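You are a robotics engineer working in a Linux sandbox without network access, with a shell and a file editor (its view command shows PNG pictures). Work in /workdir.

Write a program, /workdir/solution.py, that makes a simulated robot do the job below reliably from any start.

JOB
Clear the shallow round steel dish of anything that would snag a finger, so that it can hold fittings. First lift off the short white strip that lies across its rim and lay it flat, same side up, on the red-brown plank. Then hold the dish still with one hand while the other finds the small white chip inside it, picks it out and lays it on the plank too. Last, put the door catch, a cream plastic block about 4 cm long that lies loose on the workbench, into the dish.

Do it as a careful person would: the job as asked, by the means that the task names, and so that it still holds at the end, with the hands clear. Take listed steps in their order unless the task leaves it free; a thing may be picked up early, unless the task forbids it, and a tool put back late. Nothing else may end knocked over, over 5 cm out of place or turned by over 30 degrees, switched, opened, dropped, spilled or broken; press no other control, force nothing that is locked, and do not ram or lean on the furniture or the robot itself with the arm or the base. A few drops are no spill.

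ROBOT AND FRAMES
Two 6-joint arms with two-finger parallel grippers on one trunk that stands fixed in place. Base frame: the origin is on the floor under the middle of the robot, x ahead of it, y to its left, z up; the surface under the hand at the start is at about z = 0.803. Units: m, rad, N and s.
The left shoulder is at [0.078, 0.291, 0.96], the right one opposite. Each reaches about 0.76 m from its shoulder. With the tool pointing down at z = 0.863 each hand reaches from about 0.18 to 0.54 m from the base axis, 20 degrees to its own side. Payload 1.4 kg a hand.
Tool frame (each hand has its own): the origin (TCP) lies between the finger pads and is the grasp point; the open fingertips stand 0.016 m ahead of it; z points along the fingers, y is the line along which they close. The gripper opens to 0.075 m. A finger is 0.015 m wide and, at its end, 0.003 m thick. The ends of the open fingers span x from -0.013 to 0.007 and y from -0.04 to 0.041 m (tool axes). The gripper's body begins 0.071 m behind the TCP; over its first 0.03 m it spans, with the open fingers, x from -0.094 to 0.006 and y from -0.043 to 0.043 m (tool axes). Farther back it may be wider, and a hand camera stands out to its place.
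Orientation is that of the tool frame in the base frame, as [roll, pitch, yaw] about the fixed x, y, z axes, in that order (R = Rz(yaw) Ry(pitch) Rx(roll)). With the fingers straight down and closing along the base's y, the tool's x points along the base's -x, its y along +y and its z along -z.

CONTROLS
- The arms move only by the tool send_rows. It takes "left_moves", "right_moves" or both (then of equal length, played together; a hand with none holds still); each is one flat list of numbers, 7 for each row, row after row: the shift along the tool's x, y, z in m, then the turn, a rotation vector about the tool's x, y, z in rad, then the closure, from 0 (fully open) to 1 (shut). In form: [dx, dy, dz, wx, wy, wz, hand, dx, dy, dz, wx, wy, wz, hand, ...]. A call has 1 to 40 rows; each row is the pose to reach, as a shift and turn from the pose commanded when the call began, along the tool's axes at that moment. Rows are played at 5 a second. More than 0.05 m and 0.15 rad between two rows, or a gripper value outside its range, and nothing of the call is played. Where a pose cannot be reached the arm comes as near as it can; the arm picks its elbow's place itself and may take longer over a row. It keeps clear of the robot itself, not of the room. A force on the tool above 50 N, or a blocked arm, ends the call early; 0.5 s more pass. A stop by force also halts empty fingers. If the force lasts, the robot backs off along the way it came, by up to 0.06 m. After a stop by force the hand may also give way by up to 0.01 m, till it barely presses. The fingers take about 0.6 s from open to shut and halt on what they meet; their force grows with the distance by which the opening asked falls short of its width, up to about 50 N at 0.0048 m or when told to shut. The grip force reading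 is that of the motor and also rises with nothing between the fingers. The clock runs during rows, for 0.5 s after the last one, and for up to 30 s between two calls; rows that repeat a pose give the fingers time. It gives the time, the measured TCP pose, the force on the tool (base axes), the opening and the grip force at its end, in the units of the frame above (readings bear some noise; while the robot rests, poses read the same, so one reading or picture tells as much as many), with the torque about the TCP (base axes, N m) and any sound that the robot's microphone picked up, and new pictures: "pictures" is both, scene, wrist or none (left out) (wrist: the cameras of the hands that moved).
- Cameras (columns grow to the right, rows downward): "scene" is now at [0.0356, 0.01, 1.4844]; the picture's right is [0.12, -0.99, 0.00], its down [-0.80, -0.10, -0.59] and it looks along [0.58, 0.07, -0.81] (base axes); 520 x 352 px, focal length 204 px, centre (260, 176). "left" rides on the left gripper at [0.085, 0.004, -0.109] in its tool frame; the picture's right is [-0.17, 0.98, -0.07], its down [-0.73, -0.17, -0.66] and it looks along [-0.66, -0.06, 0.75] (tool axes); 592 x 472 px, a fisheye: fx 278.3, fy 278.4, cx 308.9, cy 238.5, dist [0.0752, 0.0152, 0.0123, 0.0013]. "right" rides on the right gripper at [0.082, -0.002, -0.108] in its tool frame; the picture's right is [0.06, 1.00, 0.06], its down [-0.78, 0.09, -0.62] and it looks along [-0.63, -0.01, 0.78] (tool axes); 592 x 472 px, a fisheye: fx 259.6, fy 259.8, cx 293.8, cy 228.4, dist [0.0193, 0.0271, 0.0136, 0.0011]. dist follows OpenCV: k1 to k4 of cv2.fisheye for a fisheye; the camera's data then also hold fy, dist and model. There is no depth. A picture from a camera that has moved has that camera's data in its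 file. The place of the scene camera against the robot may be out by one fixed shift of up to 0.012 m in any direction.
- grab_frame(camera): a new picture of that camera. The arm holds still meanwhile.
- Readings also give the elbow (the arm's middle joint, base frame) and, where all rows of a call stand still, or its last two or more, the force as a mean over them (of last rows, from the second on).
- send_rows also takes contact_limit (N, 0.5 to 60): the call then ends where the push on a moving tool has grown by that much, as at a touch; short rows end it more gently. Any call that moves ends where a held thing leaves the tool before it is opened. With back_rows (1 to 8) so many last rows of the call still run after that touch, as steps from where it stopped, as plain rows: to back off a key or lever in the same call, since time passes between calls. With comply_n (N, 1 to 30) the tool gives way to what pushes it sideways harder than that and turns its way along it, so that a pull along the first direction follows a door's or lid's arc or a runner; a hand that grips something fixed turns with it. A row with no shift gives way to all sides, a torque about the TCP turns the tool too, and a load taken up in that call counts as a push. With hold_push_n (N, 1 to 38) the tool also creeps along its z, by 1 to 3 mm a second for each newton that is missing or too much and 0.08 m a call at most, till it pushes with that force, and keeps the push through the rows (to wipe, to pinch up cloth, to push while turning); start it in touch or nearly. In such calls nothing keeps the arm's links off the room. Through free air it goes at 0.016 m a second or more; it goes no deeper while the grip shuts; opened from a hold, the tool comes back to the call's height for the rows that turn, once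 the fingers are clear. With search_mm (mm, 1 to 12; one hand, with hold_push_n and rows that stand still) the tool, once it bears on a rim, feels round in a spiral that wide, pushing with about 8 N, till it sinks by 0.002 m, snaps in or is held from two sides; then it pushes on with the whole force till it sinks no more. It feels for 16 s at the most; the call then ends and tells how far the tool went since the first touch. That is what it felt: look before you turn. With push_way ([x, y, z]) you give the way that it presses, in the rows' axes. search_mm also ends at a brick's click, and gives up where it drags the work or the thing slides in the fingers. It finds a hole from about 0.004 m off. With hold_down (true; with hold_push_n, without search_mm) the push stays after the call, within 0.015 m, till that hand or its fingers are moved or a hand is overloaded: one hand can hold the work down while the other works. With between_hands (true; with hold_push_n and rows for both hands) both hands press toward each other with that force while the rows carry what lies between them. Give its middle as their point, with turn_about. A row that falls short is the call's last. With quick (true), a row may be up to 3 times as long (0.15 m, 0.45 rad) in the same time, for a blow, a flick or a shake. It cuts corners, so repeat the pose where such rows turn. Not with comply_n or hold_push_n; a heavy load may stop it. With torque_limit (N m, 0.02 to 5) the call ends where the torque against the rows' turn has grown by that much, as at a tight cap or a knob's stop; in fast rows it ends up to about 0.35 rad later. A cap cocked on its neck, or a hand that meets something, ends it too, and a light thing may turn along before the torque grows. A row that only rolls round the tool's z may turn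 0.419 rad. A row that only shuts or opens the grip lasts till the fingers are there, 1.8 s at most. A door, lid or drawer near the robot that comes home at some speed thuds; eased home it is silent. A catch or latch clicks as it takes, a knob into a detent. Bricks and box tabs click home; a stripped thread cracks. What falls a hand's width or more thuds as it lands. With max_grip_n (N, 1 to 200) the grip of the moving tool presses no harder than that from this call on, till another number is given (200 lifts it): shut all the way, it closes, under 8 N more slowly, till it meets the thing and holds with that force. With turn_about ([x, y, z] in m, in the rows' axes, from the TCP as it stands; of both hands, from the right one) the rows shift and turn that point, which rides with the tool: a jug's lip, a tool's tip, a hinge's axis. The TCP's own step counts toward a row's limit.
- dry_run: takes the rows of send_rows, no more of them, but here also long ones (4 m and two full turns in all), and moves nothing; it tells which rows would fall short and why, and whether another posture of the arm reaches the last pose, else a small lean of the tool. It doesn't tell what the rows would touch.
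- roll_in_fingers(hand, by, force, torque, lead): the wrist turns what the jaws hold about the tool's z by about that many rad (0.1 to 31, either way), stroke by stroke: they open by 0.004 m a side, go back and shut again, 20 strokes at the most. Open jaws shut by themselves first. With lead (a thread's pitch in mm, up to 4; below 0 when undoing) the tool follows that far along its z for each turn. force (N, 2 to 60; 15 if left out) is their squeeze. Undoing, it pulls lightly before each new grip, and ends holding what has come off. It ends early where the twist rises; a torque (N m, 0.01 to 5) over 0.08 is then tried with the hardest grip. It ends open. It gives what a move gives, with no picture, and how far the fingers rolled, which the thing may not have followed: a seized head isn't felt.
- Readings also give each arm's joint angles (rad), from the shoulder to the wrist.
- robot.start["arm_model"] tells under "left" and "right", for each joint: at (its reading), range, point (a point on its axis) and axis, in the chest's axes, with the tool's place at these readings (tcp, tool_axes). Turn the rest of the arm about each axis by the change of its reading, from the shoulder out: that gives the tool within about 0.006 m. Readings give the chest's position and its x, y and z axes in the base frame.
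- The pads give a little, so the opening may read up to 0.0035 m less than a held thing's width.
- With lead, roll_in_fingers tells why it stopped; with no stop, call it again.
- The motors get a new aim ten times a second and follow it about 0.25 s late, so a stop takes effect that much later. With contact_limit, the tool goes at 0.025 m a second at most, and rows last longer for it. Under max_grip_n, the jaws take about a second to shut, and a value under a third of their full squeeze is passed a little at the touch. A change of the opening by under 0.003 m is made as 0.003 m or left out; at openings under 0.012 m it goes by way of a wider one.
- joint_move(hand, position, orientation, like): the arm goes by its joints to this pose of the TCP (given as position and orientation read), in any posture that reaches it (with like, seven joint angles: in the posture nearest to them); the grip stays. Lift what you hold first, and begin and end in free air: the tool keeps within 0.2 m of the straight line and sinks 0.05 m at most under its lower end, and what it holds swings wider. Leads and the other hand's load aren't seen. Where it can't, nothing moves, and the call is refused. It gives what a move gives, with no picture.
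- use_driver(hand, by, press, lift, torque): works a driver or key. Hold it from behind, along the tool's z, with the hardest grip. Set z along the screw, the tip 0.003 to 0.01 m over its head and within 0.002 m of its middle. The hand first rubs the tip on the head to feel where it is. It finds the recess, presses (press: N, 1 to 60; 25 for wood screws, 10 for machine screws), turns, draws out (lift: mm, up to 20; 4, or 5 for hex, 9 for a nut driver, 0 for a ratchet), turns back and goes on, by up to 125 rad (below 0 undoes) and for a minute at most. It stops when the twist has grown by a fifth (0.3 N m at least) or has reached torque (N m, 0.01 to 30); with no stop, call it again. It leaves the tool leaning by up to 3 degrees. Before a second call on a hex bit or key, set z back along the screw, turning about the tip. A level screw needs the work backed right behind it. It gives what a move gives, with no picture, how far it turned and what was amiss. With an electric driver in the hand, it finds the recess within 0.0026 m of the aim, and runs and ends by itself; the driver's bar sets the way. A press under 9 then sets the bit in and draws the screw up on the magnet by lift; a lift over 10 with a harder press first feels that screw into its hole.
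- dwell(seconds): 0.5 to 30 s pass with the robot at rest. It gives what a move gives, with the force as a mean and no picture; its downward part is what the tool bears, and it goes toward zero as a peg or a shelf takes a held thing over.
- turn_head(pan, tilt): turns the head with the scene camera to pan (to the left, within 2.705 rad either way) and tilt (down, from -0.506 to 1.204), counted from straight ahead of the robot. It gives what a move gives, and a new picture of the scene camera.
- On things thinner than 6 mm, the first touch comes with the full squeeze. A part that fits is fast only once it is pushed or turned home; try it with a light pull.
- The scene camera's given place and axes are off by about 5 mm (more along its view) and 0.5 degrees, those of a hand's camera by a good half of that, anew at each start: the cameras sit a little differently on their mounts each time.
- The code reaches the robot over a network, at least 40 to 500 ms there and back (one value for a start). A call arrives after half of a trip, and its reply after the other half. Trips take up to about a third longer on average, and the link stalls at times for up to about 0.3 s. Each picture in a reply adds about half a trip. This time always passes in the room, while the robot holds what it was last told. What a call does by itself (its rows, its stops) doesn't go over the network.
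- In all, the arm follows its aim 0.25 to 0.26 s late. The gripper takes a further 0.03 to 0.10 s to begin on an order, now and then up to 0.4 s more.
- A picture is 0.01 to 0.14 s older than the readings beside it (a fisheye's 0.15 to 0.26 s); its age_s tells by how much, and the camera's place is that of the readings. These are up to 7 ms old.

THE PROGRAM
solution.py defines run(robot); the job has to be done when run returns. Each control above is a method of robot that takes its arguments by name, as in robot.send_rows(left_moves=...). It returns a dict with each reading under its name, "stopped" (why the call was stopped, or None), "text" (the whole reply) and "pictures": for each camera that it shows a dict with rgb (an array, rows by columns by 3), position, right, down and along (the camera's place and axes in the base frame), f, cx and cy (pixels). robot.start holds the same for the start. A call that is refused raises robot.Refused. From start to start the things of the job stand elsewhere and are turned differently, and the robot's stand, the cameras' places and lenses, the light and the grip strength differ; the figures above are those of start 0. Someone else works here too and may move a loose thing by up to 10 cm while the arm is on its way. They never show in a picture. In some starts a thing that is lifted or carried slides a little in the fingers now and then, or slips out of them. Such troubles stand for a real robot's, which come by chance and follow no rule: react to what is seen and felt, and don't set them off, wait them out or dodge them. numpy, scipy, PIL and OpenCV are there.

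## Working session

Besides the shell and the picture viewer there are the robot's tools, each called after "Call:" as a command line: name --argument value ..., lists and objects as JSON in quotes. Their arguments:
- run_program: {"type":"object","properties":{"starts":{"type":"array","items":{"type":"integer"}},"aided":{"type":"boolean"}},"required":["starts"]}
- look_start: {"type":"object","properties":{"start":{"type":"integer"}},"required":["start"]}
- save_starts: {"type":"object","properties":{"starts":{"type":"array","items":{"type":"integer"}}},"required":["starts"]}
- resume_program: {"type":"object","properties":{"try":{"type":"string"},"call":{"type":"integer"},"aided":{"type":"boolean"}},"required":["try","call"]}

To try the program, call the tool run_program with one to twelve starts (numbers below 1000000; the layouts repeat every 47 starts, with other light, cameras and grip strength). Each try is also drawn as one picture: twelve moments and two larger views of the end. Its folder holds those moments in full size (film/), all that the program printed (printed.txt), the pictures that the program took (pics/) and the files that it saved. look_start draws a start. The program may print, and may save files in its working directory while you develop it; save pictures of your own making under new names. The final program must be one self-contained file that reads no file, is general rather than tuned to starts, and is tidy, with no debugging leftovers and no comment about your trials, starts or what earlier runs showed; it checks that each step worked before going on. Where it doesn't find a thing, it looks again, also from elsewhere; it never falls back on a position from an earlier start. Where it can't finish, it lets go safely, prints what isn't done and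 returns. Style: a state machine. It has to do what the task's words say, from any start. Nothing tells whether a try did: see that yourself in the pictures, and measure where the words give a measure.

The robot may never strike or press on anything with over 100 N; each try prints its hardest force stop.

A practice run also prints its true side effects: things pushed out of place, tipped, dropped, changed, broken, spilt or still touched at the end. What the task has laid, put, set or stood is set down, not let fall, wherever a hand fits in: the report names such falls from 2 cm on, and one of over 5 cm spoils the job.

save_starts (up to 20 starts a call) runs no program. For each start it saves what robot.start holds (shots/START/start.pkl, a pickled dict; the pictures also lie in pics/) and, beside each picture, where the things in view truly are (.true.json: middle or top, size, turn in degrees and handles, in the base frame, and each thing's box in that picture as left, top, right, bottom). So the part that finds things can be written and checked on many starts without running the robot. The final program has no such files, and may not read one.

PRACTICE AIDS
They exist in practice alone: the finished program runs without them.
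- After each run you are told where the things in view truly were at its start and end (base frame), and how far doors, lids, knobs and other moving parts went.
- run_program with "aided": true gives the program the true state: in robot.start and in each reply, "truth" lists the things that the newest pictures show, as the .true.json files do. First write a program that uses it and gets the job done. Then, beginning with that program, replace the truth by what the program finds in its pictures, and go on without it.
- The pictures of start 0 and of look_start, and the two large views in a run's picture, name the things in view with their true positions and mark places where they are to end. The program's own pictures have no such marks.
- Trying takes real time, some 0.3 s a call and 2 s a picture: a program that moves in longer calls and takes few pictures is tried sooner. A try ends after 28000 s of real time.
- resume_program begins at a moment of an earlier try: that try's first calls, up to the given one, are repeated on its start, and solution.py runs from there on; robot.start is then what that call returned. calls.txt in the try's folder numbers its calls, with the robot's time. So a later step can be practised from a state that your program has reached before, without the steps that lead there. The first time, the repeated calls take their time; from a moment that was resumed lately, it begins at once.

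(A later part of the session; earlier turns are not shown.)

```bash
cd /workdir && cat parts/30_things.py
```

```text
# ------------------------------------------------------------------ things

class Thing:
    """Something on the bench, found by the step in one colour cue along its outline.

    foot is the height of its underside's middle above the bench, and slope the rise along its
    length; cue weighs the logarithms of red, green and blue; contrast is the step that counts
    in full; slack is how far off a searched outline may be.
    """

    def __init__(self, name, size, cue, contrast, slack):
        self.name, self.usual, self.size = name, np.array(size), np.array(size)
        self.cue, self.contrast, self.slack = np.array(cue, np.float32), contrast, slack
        self.xy, self.yaw, self.foot, self.slope, self.inside = None, 0.0, 0.0, 0.0, None

    def at(self, xy, yaw=None, foot=None, inside=None, slope=0.0):
        moved = copy.copy(self)
        moved.xy, moved.inside, moved.slope = np.array(xy[:2], float), inside, slope
        moved.yaw = self.yaw if yaw is None else yaw
        moved.foot = self.foot if foot is None else foot
        return moved

    @property
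    def top(self):
        return self.foot + self.size[2]

    @property
    def is_long(self):
        return self.size[0] > 4 * self.size[1]

    def local(self, points):
        """Level coordinates along and across the thing."""
        return (points[..., :2] - self.xy) @ turn([0, 0, self.yaw])[:2, :2]


class Block(Thing):
    PER_SIDE = 10

    def yaws(self):
        period = np.pi / 2 if self.usual[0] == self.usual[1] else np.pi
        return np.linspace(0, period, int(period * self.size[0] / 2 / self.slack) + 1, endpoint=False)

    def outline(self, camera=None):
        """Points (z above the bench), outward normals, and the normals' share in length and width.

        They lie round the top; with a camera, at the foot of the sides that face it.
        """
        along = np.tile(np.linspace(-0.75, 0.75, self.PER_SIDE), 4)[:, None]
        normals = np.repeat([(1.0, 0), (0, 1), (-1, 0), (0, -1)], self.PER_SIDE, 0)
        axes = turn([0, 0, self.yaw])[:2, :2]
        points = (normals + along * normals[:, ::-1]) * self.size[:2] / 2 @ axes.T + self.xy
        points, outward = at_height(points, self.top), at_height(normals @ axes.T, 0.0)
        if camera is not None and self.size[2] > 0.01:
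            points[np.sum((camera - points) * outward, -1) > 0, 2] = self.foot
        points[:, 2] += self.slope * self.local(points)[:, 0]
        return points, outward, np.abs(normals)

    def outline_height(self):
        return self.top if self.size[2] < 0.01 else self.top - self.size[2] / 2

    def resize(self, change):
        self.size = self.size + np.append(change, 0)

    def distance(self, points):
        """Distance from points (z above the bench) to the block."""
        beyond = np.concatenate([np.abs(self.local(points)) - self.size[:2] / 2,
                                 points[..., 2:] - self.top], -1)
        return np.linalg.norm(np.maximum(beyond, 0), axis=-1) + np.minimum(beyond.max(-1), 0)

    def margin(self, points):
        """How far inside the block's outline points lie."""
        return np.min(self.size[:2] / 2 - np.abs(self.local(points)), -1)

    def body(self):
        """Points on the long edges (z above the bench)."""
        local = np.stack(combinations(np.linspace(-0.5, 0.5, 7), (-0.5, 0.5), (0, 1)), -1) * self.size
        return local @ turn([0, 0, self.yaw]).T + at_height(self.xy, self.foot)


class Dish(Thing):
    FLOOR = 0.004
    FLOOR_SHARE = 0.69
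    SLANT = 30 * DEG

    @property
    def radius(self):
        return self.size[0] / 2

    def yaws(self):
        return [0.0]

    def outline(self, camera=None):
        outward = heading(np.linspace(0, 2 * np.pi, 48, endpoint=False))
        return at_height(self.xy, self.top) + outward * self.radius, outward, np.tile([1.0, 0], (48, 1))

    def outline_height(self):
        return self.top

    def resize(self, change):
        self.size = self.size * (1 + change[0] / self.size[0])

    def distance(self, points):
        """Distance from points (z above the bench) to the dish's wall."""
        foot = np.array([self.FLOOR_SHARE * self.radius, self.foot + 0.002])
        wall = np.array([self.radius - 0.0015, self.top - 0.0015]) - foot
        offset = np.stack([np.linalg.norm(points[..., :2] - self.xy, axis=-1), points[..., 2]], -1) - foot
        along = np.clip(offset @ wall / (wall @ wall), 0, 1)
        return np.linalg.norm(offset - along[..., None] * wall, axis=-1) - 0.0015

    def margin(self, points):
        return self.radius - np.linalg.norm(points[..., :2] - self.xy, axis=-1)


PLANK = Block("plank", (0.372, 0.093, 0.0177), (1, -1, 0), 0.08, 0.006)
STRIP = Block("strip", (0.176, 0.020, 0.006), (0, 0, 1), 0.15, 0.004)
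CHIP = Block("chip", (0.018, 0.018, 0.003), (0.1, 0.4, 0.5), 0.10, 0.0012)
CATCH = Block("door catch", (0.040, 0.019, 0.022), (-0.6, 0, 1), 0.25, 0.005)
DISH = Dish("dish", (0.130, 0.130, 0.036), (-1, 0, 1), 0.20, 0.005)


class Bench(dict):
    """The things by name, as they were last seen."""

    def ground(self, points):
        """The height of the dish, the plank or the bare bench under points."""
        dish, plank = self[DISH.name], self[PLANK.name]
        wall = (1 - dish.FLOOR_SHARE) * dish.radius
        on_dish = np.interp(dish.margin(points), (0, 0.004, wall), (dish.top, dish.top, dish.FLOOR), left=0)
        return np.where(plank.margin(points) > 0, plank.top, on_dish)

    def rested(self, thing):
        """The thing as it rests on what lies under it."""
        if thing.name in (DISH.name, PLANK.name):
            return thing
        if thing.is_long:
            reach = np.linspace(0.002, thing.size[0] / 2, 40)
            ahead, behind = (self.ground(thing.xy + np.outer(way * reach, heading(thing.yaw)[:2])) for way in (1, -1))
            slopes = (ahead[:, None] - behind) / (reach[:, None] + reach)
            feet = behind + slopes * reach
            return thing.at(thing.xy, foot=feet.max(), slope=slopes.flat[feet.argmax()])
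        dish = self[DISH.name]
        if dish.margin(thing.xy) > 0.01:
            return thing.at(thing.xy, foot=dish.FLOOR, inside=dish)
        plank = self[PLANK.name]
        return thing.at(thing.xy, foot=plank.top if plank.margin(thing.xy) > 0 else 0.0)


class Clutter:
    """Whatever else is on the bench, from one picture.  What may be tall counts as tall."""

    GRID = Grid((0.1, -0.9), (1.1, 0.9), 0.005)
    HEIGHT = 0.16

    def __init__(self, view, bench_z, known):
        logs, valid = self.GRID.draw(view, bench_z)
        middle = valid & np.all(np.abs(self.GRID.xy - (0.5, 0)) < (0.15, 0.4), -1)
        bare = has_usual_tint(logs, middle, 0.7)
        lit = logs[..., 0] > np.median(logs[middle, 0]) - 0.4
        labels = ndimage.label(ndimage.binary_erosion(bare & lit & valid, iterations=3))[0]
        top = cv2.findNonZero((labels == np.bincount(labels[labels > 0]).argmax()).astype(np.uint8))
        valid &= cv2.fillConvexPoly(np.zeros(valid.shape, np.uint8), cv2.convexHull(top), 1) > 0
        for thing in known:
            valid &= thing.margin(self.GRID.xy) < -0.03
        labels = ndimage.label(~bare & valid)[0]
        large = (np.bincount(labels.ravel())[labels] * self.GRID.step ** 2 > 0.003) & (labels > 0)
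        self.blobs = ndimage.binary_dilation(large, iterations=2).astype(np.uint8)
        self.camera = view.position - bench_z * UP
        tall = np.all([self.covers(at_height(self.GRID.xy, z)) for z in np.linspace(0, 0.09, 10)], 0)
        self.gaps = cv2.distanceTransform((~tall).astype(np.uint8), cv2.DIST_L2, 5) * self.GRID.step

    def covers(self, points):
        """Whether the picture shows clutter at points (z above the bench)."""
        rays = points - self.camera
        cells = self.GRID.cell(self.camera - rays * self.camera[2] / rays[..., 2:])
        return sample(self.blobs, cells[..., ::-1], cv2.INTER_NEAREST) > 0

    def distance(self, points):
        """Distance from points (z above the bench) to the tall clutter."""
        aside = sample(self.gaps, self.GRID.cell(points)[..., ::-1])
        return np.hypot(aside, np.maximum(points[..., 2] - self.HEIGHT, 0))


def search(thing, views, bench_z, low, high, count=3):
    """The likeliest places of a thing between two corners, best first."""
    step = thing.slack / 1.5
    border = int((thing.size[0] * 0.71 + thing.slack) / step) + 2
    grid = Grid(np.subtract(low, border * step), np.add(high, border * step), step)
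    rows, cols = np.array(grid.xy.shape[:2]) - 2 * border
    layers = []
    for view in views:
        logs, valid = grid.draw(view, bench_z + thing.outline_height())
        layers.append((blur(logs @ thing.cue, 0.7) / thing.contrast, valid))
    best, best_yaw = np.full((rows, cols), -np.inf), np.zeros((rows, cols))
    for yaw in thing.yaws():
        points, outward, _ = thing.at((0, 0), yaw).outline()
        score = np.zeros((rows, cols), np.float32)
        for point, normal in zip(points[:, :2], outward[:, :2] * thing.slack):
            inner, outer = [np.s_[r:r + rows, c:c + cols] for r, c in
                            np.round(np.array([point - normal, point + normal]) / step).astype(int) + border]
            for cue, valid in layers:
                score += np.clip(cue[inner] - cue[outer], -0.5, 1.5) * (valid[inner] & valid[outer])
        best_yaw[score > best] = yaw
        best = np.maximum(best, score)
    found = []
    for _ in range(count):
        cell = np.array(np.unravel_index(best.argmax(), best.shape))
        found.append(thing.at(grid.place(cell + border), best_yaw[tuple(cell)], inside=thing.inside))
        cv2.circle(best, cell[::-1].tolist(), int(0.7 * thing.size[1] / step), -1e9, -1)
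    return found


def edge_steps(thing, view, bench_z, reach):
    """For each outline point: where along its normal the cue steps down, how much, and if it is seen.

    A side that faces the camera may be lit or dark, so its upper and its lower edge are both tried.
    """
    camera = view.position - bench_z * UP
    offsets, edges = np.linspace(-reach, reach, 21), []
    for points, outward, _ in (thing.outline(), thing.outline(camera)):
        rays = points - camera
        length = length_of(rays)
        grain = length / view.focal[0] / np.sqrt(1.001 - (np.sum(rays * outward, 1) / length) ** 2)
        half = np.clip(1.2 * grain, 0.4 * thing.slack, 0.3 * thing.size[1])[:, None]
        inner, outer = [points[:, None] + bench_z * UP + (offsets + sign * half)[..., None] * outward[:, None]
                        for sign in (-1, 1)]
        steps = (sample(view.logs, view.project(inner)) - sample(view.logs, view.project(outer))) @ thing.cue
        seen = view.sees(inner[:, 10]) & view.sees(outer[:, 10]) & (grain < 0.35 * thing.size[1])
        seen &= rays[:, 2] < -0.15 * length
        if thing.inside is not None:
            over_rim = points + rays * ((thing.inside.top - points[:, 2]) / rays[:, 2])[:, None]
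            seen &= thing.inside.margin(over_rim) > 0.004
        pick = np.argmax(steps * np.exp(-0.5 * (offsets / reach) ** 2), 1)
        edges.append(np.array([offsets[pick], steps[np.arange(len(pick)), pick], seen, grain]))
    offset, step, seen, grain = np.where(edges[0][1] > edges[1][1], *edges)
    return offset, np.clip(step / thing.contrast, 0, 1), seen > 0, grain


def fit(thing, views, bench_z):
    """Move and size a thing so that its outline lies on the edges in the views."""
    thing = copy.copy(thing)
    for reach in np.array([max(2.5, 0.08 * thing.size[0] / thing.slack), 2, 1.5, 1, 0.7]) * thing.slack:
        slopes, gaps, weights = [], [], []
        for view in views:
            offset, strength, seen, grain = edge_steps(thing, view, bench_z, reach)
            points, outward, share = thing.outline()
            spin = np.cross(points - at_height(thing.xy, 0), outward)[:, 2]
            slopes.append(np.column_stack([outward[:, :2], spin, share / 2]))
            gaps.append(offset)
            weights.append(seen * strength ** 2 / (grain ** 2 + 0.0007 ** 2))
        slopes, gaps, weights = np.vstack(slopes), np.concatenate(gaps), np.concatenate(weights)
        stiffness = np.r_[0.004, 0.004, 0.008 / thing.size[0], 0.025 * thing.usual[:2]] ** -2
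        usual = np.r_[0, 0, 0, thing.usual[:2] - thing.size[:2]]
        change = np.zeros(5)
        for tolerance in (2 * reach, 0.5 * reach, 0.25 * reach):
            weighted = slopes.T * weights / (1 + ((gaps - slopes @ change) / tolerance) ** 2) ** 2
            change = np.linalg.solve(weighted @ slopes + np.diag(stiffness), weighted @ gaps + stiffness * usual)
        thing.xy, thing.yaw = thing.xy + change[:2], thing.yaw + change[2]
        thing.resize(change[3:])
    return thing


def agreement(thing, views, bench_z):
    """How well the views bear out the outline (0 to 1), its worst quarter counting most; the share seen."""
    total, count = 0.0, 0
    for view in views:
        _, strength, seen, _ = edge_steps(thing, view, bench_z, 0.6 * thing.slack)
        total, count = total + strength ** 2 * seen, count + seen
    quarters = [part.sum() / number.sum() for part, number in zip(total.reshape(4, -1), count.reshape(4, -1))
                if number.sum() >= 3]
    if not quarters:
        return 0.0, 0.0
    odd_size = max(np.abs(thing.size / thing.usual - 1).max() - 0.11, 0)
    return (np.mean(quarters) + min(quarters)) / 2 - 6 * odd_size, float(np.mean(count > 0))


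def rate(guess, views, bench_z):
    """The merit (0 to 1) of a guess once it is fitted, and the fitted thing."""
    fitted = fit(guess, views, bench_z)
    quality, seen = agreement(fitted, views, bench_z)
    return quality * min(1.0, seen / 0.7), fitted


def candidates(thing, views, bench_z, low, high, count):
    return [rate(guess, views, bench_z) for guess in search(thing, views, bench_z, low, high, count)]
```

```bash
cd /workdir && cat parts/40_motion.py
```

```text
# ------------------------------------------------------------------ motion

TRAVEL_HEIGHT = 0.06
CARRY_HEIGHT = 0.052


class Trouble(Exception):
    """A step did not work out."""


class Arm:
    """Moves one arm to true poses, allowing for its calibration and the friction of its joints.

    joints and command are the motors' angles, as read and as asked; ways tells on which side of
    their backlash the first two joints rest.
    """

    # How far each joint trails its command (rad), and how much that grows with its load (rad / N m).
    FRICTION = np.array([3.2, 4.5, 5.7, 4.0, 4.6, 4.5]) / 1000
    FRICTION_BY_LOAD = np.array([0, 0.8, 0, 0, 0, 0]) / 1000
    BACKLASH = 0.0025
    FOLDING = np.array([0, -0.5, 1, -0.5, 0, 0])
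    END_MARGIN = np.array([0.06, 0.06, 0.22, 0.05, 0.06, 0.08])

    def __init__(self, rig, hand):
        self.rig, self.hand = rig, hand
        self.nominal = rig.calibration.nominal[hand]
        self.low, self.high = self.nominal.low + self.END_MARGIN, self.nominal.high - self.END_MARGIN
        self.joints = self.command = self.nominal.read(rig.reply, hand)
        self.ways, self.closure = np.zeros(2), 0.0

    def update(self, reply):
        joints = self.nominal.read(reply, self.hand)
        self.ways = np.clip(self.ways + (joints - self.joints)[:2] / self.BACKLASH, -1, 1)
        self.joints = joints

    @property
    def model(self):
        return self.rig.calibration.model(self.hand)

    @property
    def opening(self):
        return self.rig.reply[self.hand + "_grip_width"]

    def loads(self, joints, ways):
        """What bends the joints, in the order of Calibration.LOADED_JOINTS."""
        torque = self.nominal.gravity_torque(joints)
        return np.r_[ways, torque[[1, 3, 4]], np.tanh(torque[4] / 0.05)]

    def friction(self, joints):
        return self.FRICTION + self.FRICTION_BY_LOAD * np.abs(self.nominal.gravity_torque(joints))

    def error(self, joints, ways):
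        return self.rig.calibration.joint_error(self.hand, self.loads(joints, ways))

    def true_joints(self):
        return self.joints + self.error(self.joints, self.ways)

    def joints_for(self, position, tool):
        return self.model.inverse(position[None], tool[None])[0]

    def motors_for(self, true, ways):
        rough = true - self.error(true, ways)
        return np.clip(true - self.error(rough, ways), self.nominal.low + 0.02, self.nominal.high - 0.02)

    def chain(self):
        return self.model.chain(self.true_joints())

    def pose(self):
        return self.chain()[:2]

    def strain(self, positions, tools):
        """A cost for poses that grows as the elbow straightens, and is endless out of reach."""
        joints = self.model.inverse(positions, tools) - self.error(self.joints, self.ways)
        within = np.all((joints > self.low) & (joints < self.high), -1)
        return np.where(within, (np.maximum(self.low[2] + 0.35 - joints[:, 2], 0) / 0.25) ** 2, np.inf)

    def distance(self, points):
        """Distance from points to the hand, or to an upright wall along the arm and all beyond it."""
        origin, axes, joints, _ = self.chain()
        span, offset = (joints[3] - joints[0])[:2], (points - joints[0])[..., :2]
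        beyond = offset @ unit(span) - length_of(span)
        inward = SIDE[self.hand] * offset @ unit(span[::-1] * [1, -1])
        nearest = np.where(beyond > 0, np.hypot(beyond, np.maximum(inward, 0)), inward) - 0.05
        local = (points - origin) @ axes
        for low, high in HAND_BOXES:
            nearest = np.minimum(nearest, length_of(local - np.clip(local, low, high)))
        return nearest

    def way_to(self, position, tool, step):
        """Poses from here to there, round the arm's base and through the range of its wrist."""
        base = at_height(self.model.points[0], 0)

        def coordinates(point, axes):
            bearing = self.model.bearing_to(point)
            yaw, tilt, lean = tool_angles(axes)
            return np.array([bearing, flat_distance(point, base), point[2], wrap(yaw - bearing), tilt, lean])

        start, end = coordinates(*self.pose()), coordinates(position, tool)
        change = end - start
        travel = np.linalg.norm([change[0] * max(start[1], end[1]), change[1], change[2]])
        turning = np.linalg.norm([change[0] + change[3], change[4], change[5]])
        rows = np.arange(1, int(max(travel / step, turning / min(0.11, 6 * step))) + 6)
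        speed = np.minimum(np.minimum(rows / 4, (rows[::-1] / 6) ** 1.5), 1)
        share = np.cumsum(speed) / speed.sum()
        bearing, radius, z, yaw, tilt, lean = (start + np.outer(share, change)).T
        return base + heading(bearing) * radius[:, None] + np.outer(z, UP), tool_axes(bearing + yaw, tilt, lean)

    def move(self, position, tool, step=0.03, opening=None):
        """Go to a pose; each joint's command leads it by its friction."""
        last, ways, lead, commands = self.true_joints(), self.ways, self.command - self.joints, []
        positions, tools = self.way_to(position, tool, step)
        for wanted, true in zip(positions, self.model.inverse(positions, tools)):
            ways = np.clip(ways + (true - last)[:2] / self.BACKLASH, -1, 1)
            aim = self.motors_for(true, ways)
            height = self.model.pose(aim + self.error(aim, ways))[0][2]
            if height < min(wanted[2] - 0.008, self.rig.bench_z + 0.085):
                raise Trouble(f"the {self.hand} arm has no level way to its next pose")
            friction = self.friction(aim)
            lead, last = np.clip(lead + 4 * (true - last), -friction, friction), true
            commands.append(aim + lead)
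        if opening is not None:
            self.closure = self.closure_for(opening)
        self.send(commands + commands[-1:] * 3)

    def raised(self, position, tool, height):
        """The position at which the whole hand is at least so high above the bench."""
        return at_height(position, max(position[2], self.rig.bench_z + height + hand_drop(tool, self.opening)))

    def rise(self, height=TRAVEL_HEIGHT, step=0.015):
        position, tool = self.pose()
        above = self.raised(position, tool, height)
        if above[2] > position[2] + 0.004:
            self.move(above, tool, step)

    def travel(self, position, tool, opening=FULL_OPENING):
        """Go over the things and round the other arm to a pose, or to above it if it lies among them."""
        self.rise()
        if self.is_parked():
            self.move(*self.gate())
        position = self.raised(position, tool, TRAVEL_HEIGHT)
        passed = posed(hand_points(FULL_OPENING)[0], *self.way_to(position, tool, 0.03))
        if self.rig.other(self).distance(passed).min() < 0.012:
            base, outward = self.model.points[0], turn(0.25 * SIDE[self.hand] * UP)
            for point, axes in (self.pose(), (position, tool)):
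                self.cross(base + outward @ (point - base), outward @ axes, opening)
        if self.cross(position, tool, opening):
            self.move(position, tool, 0.015)

    def cross(self, position, tool, opening):
        """Go to a pose or, where tall clutter is in the way, to high above it.  Returns True in that case."""
        blocked = self.rig.clutter_gap(*self.way_to(position, tool, 0.03)).min() < 0.015
        if blocked:
            self.rise(Clutter.HEIGHT + 0.02)
            position = self.raised(position, tool, Clutter.HEIGHT + 0.02)
        self.move(position, tool, opening=opening)
        return blocked

    def is_parked(self):
        return SIDE[self.hand] * self.model.bearing_to(self.pose()[0]) > 60 * DEG

    def park(self):
        """Swing out to the side, high over the bench and out of the scene camera's way."""
        if not self.is_parked():
            self.travel(*self.gate())
            self.move(np.array([0.17, 0.5 * SIDE[self.hand], 1.0]), tool_axes(55 * DEG * SIDE[self.hand], 10 * DEG))

    def gate(self):
        """The pose, high and straight ahead of the shoulder, between the parking place and the work."""
        return np.array([0.33, 0.29 * SIDE[self.hand], 0.99]), tool_axes(0.0, 15 * DEG)

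    def nudge(self, true):
        """Move the command slowly toward these joint angles, taking up most of the friction at once.

        A lead of the elbow well beyond its friction is only scatter, which a nearly straight arm magnifies.
        """
        change, friction, lead = true - self.true_joints(), self.friction(self.joints), self.command - self.joints
        lead -= (lead[2] - np.clip(lead[2], -1.5 * friction[2], 1.5 * friction[2])) * self.FOLDING
        ways = np.sign(change) * (np.abs(change) > 0.0008)
        start = self.joints + lead + ways * np.maximum(0.7 * friction - ways * lead, 0)
        end = start + 0.9 * (self.motors_for(true, np.where(ways[:2], ways[:2], self.ways)) - self.joints)
        rows = int(length_of(self.model.pose(true)[0] - self.pose()[0]) / 0.003) + 2
        self.send([*np.linspace(start, end, rows), *[end] * 3])

    def settle(self, position, tool, tolerance=0.0012):
        """Creep to a pose close by, through free air."""
        true = self.joints_for(position, tool)
        position = self.model.pose(true)[0]
        for allowed in tolerance * np.geomspace(1, 3, 18):
            here, axes = self.pose()
            gap, turning = position - here, turn_vector(tool @ axes.T)
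            if max(length_of(gap[:2]), abs(gap[2]) / 1.5, length_of(turning) / 10) < allowed:
                return
            self.nudge(true)
        raise Trouble(f"the {self.hand} hand does not get to its pose")

    def ease_up(self):
        """Take the arm's weight off what the hand holds."""
        position, tool = self.pose()
        self.nudge(self.joints_for(position + 0.0012 * UP, tool))

    def bears_down(self):
        """Whether the command lies farther below the hand than friction accounts for."""
        here, _, points, axes = self.chain()
        held_back = np.abs(np.cross(axes, here - points)[:, 2]) @ self.friction(self.joints)
        return self.nominal.pose(self.joints)[0][2] - self.nominal.pose(self.command)[0][2] > held_back + 0.002

    def touch_down(self, position, tool, beyond):
        """Sink step by step onto what lies at a pose, but no farther than so much beyond it."""
        sinking = self.joints_for(position - 0.002 * UP, tool) - self.joints_for(position, tool)
        for _ in range(20):
            z = self.pose()[0][2]
            if z < position[2] - beyond:
                return
            if z > position[2] + 0.007:
                self.nudge(self.joints_for(at_height(position, z - 0.005), tool))
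            else:
                self.send([self.command + sinking] * 3)
            if self.pose()[0][2] > z - 0.001 and self.bears_down():
                return

    @staticmethod
    def closure_for(opening):
        return 0.0 if opening >= FULL_OPENING else 1 - opening / 0.076

    def grip(self, opening, force=None):
        """Open or shut the fingers in place.  Returns the opening that they came to."""
        self.closure = self.closure_for(opening)
        self.send([self.command] * (7 if force else 3), **({"max_grip_n": force} if force else {}))
        return self.opening

    def ease_shut(self, opening):
        """Close step by step, so that a thin thing is met without a jolt."""
        for wider in (0.012, 0.007, 0.0035, 0.0):
            self.grip(opening + wider)

    def send(self, commands, **options):
        fine, last = [], self.command
        for command in np.clip(commands, self.nominal.low + 0.005, self.nominal.high - 0.005):
            (here, axes), (there, tool) = self.nominal.pose(last), self.nominal.pose(command)
            parts = max(np.linalg.norm(there - here) / 0.04, np.linalg.norm(turn_vector(tool @ axes.T)) / 0.12)
            fine.extend(np.linspace(last, command, int(parts) + 2)[1:])
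            last = command
        for first in range(0, len(fine), 40):
            here, axes = self.nominal.pose(self.command)
            rows = [np.r_[(there - here) @ axes, turn_vector(axes.T @ tool), self.closure]
                    for there, tool in map(self.nominal.pose, fine[first:first + 40])]
            self.command = fine[first + len(rows) - 1]
            reply = self.rig.call("send_rows", **{self.hand + "_moves": np.ravel(rows).tolist()}, **options)
            if reply["stopped"] or "short by" in reply["text"]:
                self.command = self.joints
                raise Trouble(reply["stopped"] or f"the {self.hand} arm fell short of a pose")


class Rig:
    """The robot with its calibration, its arms and its cameras."""

    def __init__(self, robot):
        self.robot, self.reply = robot, robot.start
        self.calibration = Calibration(robot.start)
        self.arms = {hand: Arm(self, hand) for hand in HANDS}
        self.clutter = None

    @property
    def bench_z(self):
        return self.calibration.bench_z

    def other(self, arm):
        return self.arms["left" if arm.hand == "right" else "right"]

    def clutter_gap(self, positions, tools):
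        """A hand's distance to the tall clutter, in each pose."""
        if self.clutter is None:
            return np.full(len(positions), np.inf)
        return self.clutter.distance(posed(np.vstack(BOX_CORNERS), positions - self.bench_z * UP, tools)).min(1)

    def call(self, control, **arguments):
        self.reply = getattr(self.robot, control)(**arguments)
        for arm in self.arms.values():
            arm.update(self.reply)
        return self.reply

    def picture(self, name):
        """A new view with the robot blanked out.  The first one and the hands' refine the calibration."""
        view = View(name, self.robot.grab_frame(camera=name)["pictures"][name])
        if name in self.arms:
            arm = self.arms[name]
            view.joints, view.loads, view.opening = arm.joints, arm.loads(arm.joints, arm.ways), arm.opening
        self.calibration.place(view)
        for arm in self.arms.values():
            tcp, tool, joints, _ = arm.chain()
            if arm.hand == name:
                tcp, tool = view.tool_pose
            else:
                cube = np.stack(combinations(*[(-0.04, 0.04)] * 3), -1)
                for start, end in zip(joints[:3], joints[1:4]):
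                    view.hide(np.vstack([start + cube, end + cube]), 2)
            rough = arm.hand == name and name not in self.calibration.fingertips
            for part in hand_parts(arm.opening)[:-1 if arm.hand == name else None]:
                view.hide(part @ tool.T + tcp, 14 if rough else 4)
        if name in self.arms or not self.calibration.views:
            self.calibration.add(view)
        return view

    def overview(self):
        """A view of the whole bench, with both arms out of the way."""
        for arm in self.arms.values():
            arm.park()
        return self.picture("scene")
```

```bash
cd /workdir && cat parts/50_planning.py
```

```text
# ---------------------------------------------------------------- planning

PLATFORM = Block("platform", (0.6, 0.86, 0.07), (0, 0, 0), 0, 0).at((-0.15, 0))
# How much of the safety margins a pose may use up where no other will do.
BRUSH = 0.003
# How far fingertips that are tilted by 45 degrees slide ahead as they bear down.
SKID = 0.0035

Grasp = namedtuple("Grasp", "arm position tool opening width on_ground thing")


class Planner:
    """Chooses poses that an arm reaches with its hand clear of the things and of the other hand."""

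    def __init__(self, rig, things):
        self.rig, self.things = rig, things

    def room(self, arm, positions, tools, opening, ignore=None):
        """The hand's least distance to anything, in each pose; the fingers may touch bench and plank."""
        local, on_finger = hand_points(opening)
        points = posed(local, positions - self.rig.bench_z * UP, tools)
        room = np.where(on_finger, np.inf, points[..., 2])
        if not self.rig.other(arm).is_parked():
            room = np.minimum(room, self.rig.other(arm).distance(points + self.rig.bench_z * UP) - 0.015)
        for thing in [PLATFORM, *self.things.values()]:
            near = (points[..., 2] < thing.top + 0.02) & (thing.name != ignore)
            if thing.name == PLANK.name:
                near &= ~on_finger | (points[..., 2] < thing.top - 0.003)
            room[near] = np.minimum(room[near], thing.distance(points[near]))
        return np.min(room - 0.03 * length_of(local - TIP_CORNERS[0]), axis=1)

    def ranked(self, arm, positions, tools, cost, opening, ignore=None):
        """Yields the indices of the poses that will do, the cheap and roomy ones first."""
        cost = cost + arm.strain(positions, tools)
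        opening, order = np.broadcast_to(opening, cost.shape), np.flatnonzero(np.isfinite(cost))
        cost[order] += (np.maximum(0.045 - self.rig.clutter_gap(positions[order], tools[order]), 0) / 0.01) ** 2
        order, waiting = order[np.argsort(cost[order])], []
        for first in range(0, len(order), 500):
            batch = order[first:first + 500]
            room = self.room(arm, positions[batch], tools[batch], opening[batch], ignore)
            total = cost[batch] + (np.maximum(0.006 - room, 0) / 0.002) ** 2 + 30 * (room < 0)
            waiting = sorted(waiting + list(zip(total[room > -BRUSH], batch[room > -BRUSH])))
            while waiting and (waiting[0][0] <= cost[batch[-1]] or batch[-1] == order[-1]):
                yield waiting.pop(0)[1]

    def view(self, arm, thing, earlier=()):
        """A pose from which the hand's camera looks down on a thing, from another side than before."""
        target = at_height(thing.xy, self.rig.bench_z + thing.top)
        yaw, tilt, lean, aside, distance = combinations(
            degrees(-100, 100, 20), degrees(0, 50, 10), degrees(-45, 45, 15),
            degrees(5, 20, 15), (0.18, 0.21, 0.24, 0.28, 0.33))
        tools = tool_axes(arm.model.bearing_to(target) + yaw, tilt, lean)
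        rays = tools[..., 2] * np.cos(aside)[:, None] - tools[..., 0] * np.sin(aside)[:, None]
        positions = target - rays * distance[:, None] - tools @ self.rig.calibration.mount(arm.hand)[0]
        turning = length_of(arm.model.inverse(positions, tools) - arm.joints)
        cost = (8 * (1 + rays[:, 2]) + 0.5 * turning ** 2 - aside
                + ((distance - 0.19 - 0.25 * thing.size[0]) / 0.06) ** 2)
        for view in earlier:
            cost += 3 * np.maximum(1 - np.linalg.norm(rays - unit(target - view.position), axis=1) / 0.35, 0)
        cost[positions[:, 2] - hand_drop(tools, FULL_OPENING) < self.rig.bench_z + TRAVEL_HEIGHT] = np.inf
        cost[self.rig.clutter_gap(positions, tools) < 0.02] = np.inf
        for k in self.ranked(arm, positions, tools, cost, FULL_OPENING):
            return positions[k], tools[k]
        return None

    def grasp(self, arm, thing):
        """The best grasp with which the thing can also be set down where it belongs."""
        tried = set()
        for grasp in self.grasps(arm, thing):
            attitude = (grasp.width, *np.round(tool_angles(grasp.tool)[1:], 2))
            if attitude not in tried and self.setting_down(grasp):
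                return grasp
            tried.add(attitude)
        return None

    def grasps(self, arm, thing):
        """Yields grasps across a block."""
        length = thing.size[0]
        if thing.is_long:
            choices = (0, 2), degrees(-24, 24, 6), np.linspace(-1, 1, 13) * (length / 2 - 0.012), [0.02]
        else:
            choices = range(4), [0.0], np.linspace(-0.3, 0.3, 5) * thing.size[1], (0.006, 0.009, 0.012, 0.016)
        side, lean, along, gap, skew, tilt = combinations(*choices, degrees(-20, 20, 5), degrees(0, 51, 3))
        width = np.where(side % 2, length, thing.size[1])
        opening = width + gap + 0.012 * np.abs(skew)
        yaw = thing.yaw + side * np.pi / 2
        tools = tool_axes(yaw + skew, tilt, lean)
        spots = at_height(thing.xy, 0) + heading(yaw) * along[:, None]
        top = thing.top + thing.slope * thing.local(spots)[:, 0]
        if thing.is_long:
            ground, depth = self.things.ground(spots), 0.0105
        else:
            ground, depth = np.full(len(spots), thing.foot), 0.017
        level = np.maximum(top - depth, ground)
        pads = np.column_stack(np.broadcast_arrays(0.002, 0, 0.017 - (top - level) / 2))
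        positions = spots - np.einsum("nij,nj->ni", tools, pads)
        positions[:, 2] = self.rig.bench_z + level + tip_drop(tools)
        off_middle = (along + SKID * np.tan(tilt) * (level == ground)) / length
        cost = ((skew / (9 * DEG)) ** 2 + ((tilt - 15 * DEG) / (20 * DEG)) ** 2 + (lean / (8 * DEG)) ** 2
                + (off_middle / 0.2) ** 2 + (np.maximum(0.016 - gap, 0) / 0.005) ** 2
                + (width - thing.size[1]) / 0.01)
        cost[(level == ground) & ((np.abs(lean) > 0.01) | (off_middle > 0.36))] = np.inf
        for k in self.ranked(arm, positions, tools, cost, opening, thing.name):
            middle = spots[k] - heading(yaw[k] + skew[k]) * along[k]
            yield Grasp(arm, positions[k], tools[k], opening[k], width[k], level[k] == ground[k],
                        thing.at(middle, thing.yaw + skew[k], slope=thing.slope))

    def carrying(self, grasp, middles, yaws, height):
        """Poses that bring the grasped thing level to places, it and the hand down to that height."""
        thing = grasp.thing
        turns = (Rotation.from_rotvec(np.multiply.outer(yaws, UP)).as_matrix()
                 @ turn([0, np.arctan(thing.slope), 0]) @ turn([0, 0, -thing.yaw]))
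        offsets = turns @ (grasp.position - at_height(thing.xy, self.rig.bench_z + thing.foot))
        tools = turns @ grasp.tool
        offsets[..., 2] = np.maximum(offsets[..., 2], hand_drop(tools, grasp.width))
        return at_height(middles, self.rig.bench_z + height) + offsets, tools

    def spots_on_plank(self, thing):
        """Middles, yaws and costs of the places on the plank, and their height."""
        plank = self.things[PLANK.name]
        yaws = np.append(degrees(-15, 15, 5), degrees(165, 195, 5)) if thing.is_long else degrees(0, 345, 15)
        along, across, yaw = combinations(np.linspace(-0.16, 0.16, 33), np.linspace(-0.025, 0.025, 5), yaws)
        middles = at_height(plank.xy, 0) + np.outer(along, heading(plank.yaw))
        middles += np.outer(across, heading(plank.yaw + np.pi / 2))
        ends = [middles + sign * heading(plank.yaw + yaw) * thing.size[0] / 2 for sign in (-1, 1)]
        margin = plank.margin(np.array(ends)).min(0) - thing.size[1] / 2
        for other in self.things.values():
            if other.name not in (thing.name, plank.name):
                axis = at_height(np.linspace(*ends, 9), plank.top)
                margin = np.minimum(margin, other.distance(axis).min(0) - thing.size[1] / 2)
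        cost = (np.maximum(0.035 - margin, 0) / 0.01) ** 2 + (along / (0.05 if thing.is_long else 0.15)) ** 2
        return middles, plank.yaw + yaw, np.where(margin > 0.008, cost, np.inf), plank.top

    def spots_in_dish(self, thing):
        """Middles, yaws and costs of the places on the dish's floor, and their height."""
        dish = self.things[DISH.name]
        off, way, yaw = combinations((0, 0.005, 0.01, 0.015), degrees(0, 315, 45), degrees(0, 350, 10))
        middles = at_height(dish.xy, 0) + heading(way) * off[:, None]
        return middles, yaw, (off / 0.007) ** 2, dish.FLOOR

    def setting_down(self, grasp):
        """The grasped thing as it will lie when it is set down where it belongs."""
        arm, thing = grasp.arm, grasp.thing
        inside = self.things[DISH.name] if thing.name == CATCH.name else None
        middles, yaws, cost, foot = self.spots_in_dish(thing) if inside else self.spots_on_plank(thing)
        positions, tools = self.carrying(grasp, middles, yaws, foot)
        ahead = np.arctan2(-tools[:, 1, 0], -tools[:, 0, 0])
        cost = (cost + 0.3 * wrap(ahead - arm.model.bearing_to(positions.T)) ** 2
                + 0.3 * wrap(yaws - thing.yaw) ** 2 + 4 * length_of(middles[:, :2] - thing.xy))
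        for k in self.ranked(arm, positions, tools, cost, grasp.width + 0.012, thing.name):
            return thing.at(middles[k], yaws[k], foot, inside)
        return None

    def hold(self, arm):
        """A pose with the fingers astride the dish's wall, on the side away from the other hand."""
        dish = self.things[DISH.name]
        way, side, tilt = combinations(degrees(77, 181, 26), (-1, 1), degrees(-15, 30, 5))
        outward = heading(way * SIDE[arm.hand])
        tools = tool_axes(way * SIDE[arm.hand] + side * np.pi / 2, tilt, side * dish.SLANT)
        rims = at_height(dish.xy, self.rig.bench_z + dish.top) + outward * (dish.radius - 0.001)
        positions = rims - tools @ [-0.002, 0, 0.003]
        cost = ((way - 100 * DEG) / (25 * DEG)) ** 2 + (tilt / (15 * DEG)) ** 2
        for k in self.ranked(arm, positions, tools, cost, 0.03, dish.name):
            return positions[k], tools[k]
        return None
```

```bash
cd /workdir && cat parts/70_job.py
```

```text
# --------------------------------------------------------------------- job

Step = namedtuple("Step", "kind hand support wording")
STEPS = (Step(STRIP, "right", PLANK, "lay the strip on the plank"),
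         Step(CHIP, "right", PLANK, "lay the chip on the plank while the dish is held"),
         Step(CATCH, "left", DISH, "put the door catch into the dish"))
GRIP_FORCE = 25
WALL_OPENING = 0.03
MOST_VISITS = 10


class Job:
    """The state machine.  Each state is a method that returns the next one or raises Trouble."""

    def __init__(self, robot):
        self.rig, self.things = Rig(robot), Bench()
        self.planner = Planner(self.rig, self.things)
        self.finder = Finder(self.rig, self.planner)
        self.steadying = self.rig.arms["left"]
        self.step = self.grasp = self.goal = self.doubted = None
        self.holding_dish, self.to_do, self.reviewed = False, list(STEPS), set()

    @property
    def arm(self):
        return self.rig.arms[self.step.hand]

    def run(self):
        state, visits = self.calibrate, Counter()
        while state:
            visits[state, self.step] += 1
            if visits[state, self.step] > MOST_VISITS:
                state = self.give_up
            try:
                state = state()
            except (Trouble, self.rig.robot.Refused) as trouble:
                print(f"{state.__name__}: {trouble}")
                state = self.recover

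    # The states

    def calibrate(self):
        for arm in self.rig.arms.values():
            arm.rise(0.15)
        self.rig.call("turn_head", pan=0.0, tilt=1.0)
        self.rig.overview()
        for arm in self.rig.arms.values():
            self.finder.calibrate(arm)
            arm.park()
        return self.survey

    def survey(self):
        view = self.rig.overview()
        for kind in (PLANK, DISH):
            places = self.finder.spot_anywhere(kind, view, GOOD_MERIT)
            self.things[kind.name] = places[0] if places else self.finder.find(self.rig.arms["right"], kind)
        plank, dish = self.things[PLANK.name], self.things[DISH.name]
        plank.usual = plank.size
        self.rig.clutter = Clutter(view, self.rig.bench_z, (plank, dish))
        self.things[STRIP.name], self.things[CHIP.name] = STRIP.at(dish.xy), CHIP.at(dish.xy)
        return self.choose_step

    def choose_step(self):
        self.step = self.to_do[0] if self.to_do else None
        needs_hold = self.step is not None and self.step.kind is CHIP
        if needs_hold != self.holding_dish:
            return self.hold_dish if needs_hold else self.free_dish
        return self.locate if self.step else self.review

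    def hold_dish(self):
        arm = self.steadying
        self.arm.travel(*self.arm.gate())
        self.finder.find(arm, DISH)
        pose = self.planner.hold(arm)
        if pose is None:
            raise Trouble("the dish's rim is out of reach")
        position, tool = pose
        approach = 0.022 * tool[:, 2]
        arm.travel(position - approach, tool, WALL_OPENING)
        self.last_look(arm, DISH)
        arm.move(position - approach, tool, 0.015)
        arm.settle(position - approach, tool, 0.002)
        self.holding_dish = True
        arm.settle(position, tool)
        arm.ease_shut(0.0015)
        arm.ease_up()
        if not self.dish_is_pinched():
            raise Trouble("the dish's wall is not in the fingers")
        return self.locate

    def free_dish(self):
        self.holding_dish = False
        self.steadying.grip(WALL_OPENING)
        position, tool = self.steadying.pose()
        self.steadying.move(position - 0.025 * tool[:, 2], tool, 0.01)
        self.steadying.rise()
        self.finder.recent.clear()
        return self.choose_step

    def locate(self):
        """Find the step's thing.  The step is done when it is seen lying where it belongs."""
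        if not self.holding_dish:
            self.rig.other(self.arm).park()
        last = self.things.get(self.step.kind.name)
        if last and self.things[PLANK.name].margin(last.xy) > 0:
            self.finder.has_moved(self.arm, PLANK)
        else:
            self.finder.find(self.arm, DISH)
        if self.lies_in_place(self.finder.find(self.arm, self.step.kind)):
            self.to_do.remove(self.step)
            return self.choose_step
        return self.take

    def take(self):
        arm, thing = self.arm, self.things[self.step.kind.name]
        grasp = self.planner.grasp(arm, thing)
        if grasp is None:
            raise Trouble(f"there is no way to grasp the {thing.name}")
        position, tool = grasp.position, grasp.tool
        arm.travel(position, tool, grasp.opening)
        self.last_look(arm, thing.inside or thing)
        if self.holding_dish and not self.dish_is_pinched():
            raise Trouble("the dish is no longer held")
        above = arm.raised(position, tool, thing.top + 0.01)
        arm.move(above, tool, 0.015)
        arm.settle(above, tool)
        if grasp.on_ground:
            arm.touch_down(position, tool, 0.012)
            if arm.pose()[0][2] > position[2] + 0.002:
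                arm.grip(grasp.width + 0.003)
                arm.touch_down(position, tool, 0.002)
        else:
            arm.settle(position, tool)
        arm.grip(grasp.width - 0.009, GRIP_FORCE)
        self.grasp = grasp._replace(position=at_height(grasp.position, arm.pose()[0][2]))
        self.check_grip()
        return self.carry

    def carry(self):
        """Lift the thing and bring it over its place; look whether that place is still there."""
        arm, grasp = self.arm, self.grasp
        carried = self.carried_thing()
        lifted = self.planner.carrying(grasp, carried.xy, carried.yaw, CARRY_HEIGHT)
        arm.move(*lifted, 0.01)
        arm.settle(*lifted, 0.004)
        self.check_grip()
        self.goal = self.planner.setting_down(grasp)
        if self.goal is None:
            raise Trouble(f"there is no place for the {carried.name} within reach")
        arm.move(*self.planner.carrying(grasp, self.goal.xy, self.goal.yaw, CARRY_HEIGHT), 0.02)
        self.check_grip()
        self.things[carried.name] = self.goal.at(self.goal.xy, foot=CARRY_HEIGHT)
        return self.carry if self.finder.has_moved(arm, self.step.support) else self.set_down

    def set_down(self):
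        arm, goal = self.arm, self.goal
        position, tool = self.planner.carrying(self.grasp, goal.xy, goal.yaw, goal.foot)
        arm.move(position + 0.01 * UP, tool, 0.01)
        arm.touch_down(position, tool, 0.001)
        self.grasp, self.things[goal.name], self.reviewed = None, goal, set()
        arm.grip(arm.opening + 0.012)
        arm.rise(step=0.01)
        return self.locate

    def review(self):
        """With the hands out of the way, see that all still lies where it was put; in doubt, look closely."""
        view = self.rig.overview()
        self.to_do = [step for step in STEPS if step not in self.reviewed
                      and not all(self.finder.still_there(kind, view) for kind in (step.kind, step.support))]
        self.reviewed.update(self.to_do)
        if self.to_do:
            self.finder.recent.clear()
            return self.choose_step
        print("Done: the strip and the chip lie on the plank, the door catch in the dish.")
        return None

    def recover(self):
        """After a trouble: go on with what is still in the fingers, else draw the hands up and look anew."""
        self.finder.recent.clear()
        if self.grasp and self.has_grip():
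            return self.carry
        if self.grasp:
            self.things[self.grasp.thing.name] = self.carried_thing()
            self.finder.confirmed.discard(self.grasp.thing.name)
            opening, self.grasp = self.grasp.opening, None
            if self.arm.opening > 0.002:
                self.arm.grip(max(opening, self.arm.opening + 0.006))
        for arm in self.rig.arms.values():
            if arm is not self.steadying or not self.holding_dish:
                arm.rise()
        if self.holding_dish and not self.dish_is_pinched():
            return self.free_dish
        if len(self.rig.calibration.fingertips) < len(HANDS):
            return self.calibrate
        return self.choose_step if self.rig.clutter else self.survey

    def give_up(self):
        """Put down what is held, clear the hands and say what is left."""
        actions = [self.put_down_here] * bool(self.grasp) + [self.free_dish] * self.holding_dish
        for action in actions + [arm.park for arm in self.rig.arms.values()]:
            try:
                action()
            except (Trouble, self.rig.robot.Refused) as trouble:
                print(f"give_up: {trouble}")
        print("Not done:", "; ".join(step.wording for step in self.to_do) or "the last look at the work")

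    # What the states are made of

    def last_look(self, arm, kind):
        """Stop if the thing seems gone, unless it seemed so before and was then found in the same place."""
        self.finder.recent.clear()
        thing, doubted = self.things[kind.name], self.doubted
        self.doubted = None if self.finder.still_there(kind, self.rig.picture(arm.hand)) else thing
        if self.doubted and not (doubted and flat_distance(doubted.xy, thing.xy) < 0.004):
            raise Trouble(f"the {kind.name} is no longer where it was")

    def dish_is_pinched(self):
        return self.steadying.opening > 0.0009 and self.rig.reply[self.steadying.hand + "_grasp_force"] > 2

    def has_grip(self):
        return -0.006 < self.arm.opening - self.grasp.width < 0.008

    def check_grip(self):
        if not self.has_grip():
            raise Trouble(f"the {self.grasp.thing.name} is not in the fingers")

    def carried_thing(self):
        """The grasped thing, as far as the hand has taken it."""
        thing, (position, tool) = self.grasp.thing, self.arm.pose()
        turned = tool @ self.grasp.tool.T
        middle = position + turned @ (at_height(thing.xy, self.rig.bench_z + thing.foot) - self.grasp.position)
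        return thing.at(middle, angle_about(UP, heading(0.0), turned @ heading(thing.yaw)))

    def put_down_here(self):
        self.goal = self.things.rested(self.carried_thing())
        self.set_down()

    def lies_in_place(self, thing):
        if thing.name == CHIP.name and self.things[STRIP.name].margin(thing.outline()[0]).max() > -0.002:
            return False
        return self.things[self.step.support.name].margin(thing.body()).min() > 0.004


def run(robot):
    Job(robot).run()
```

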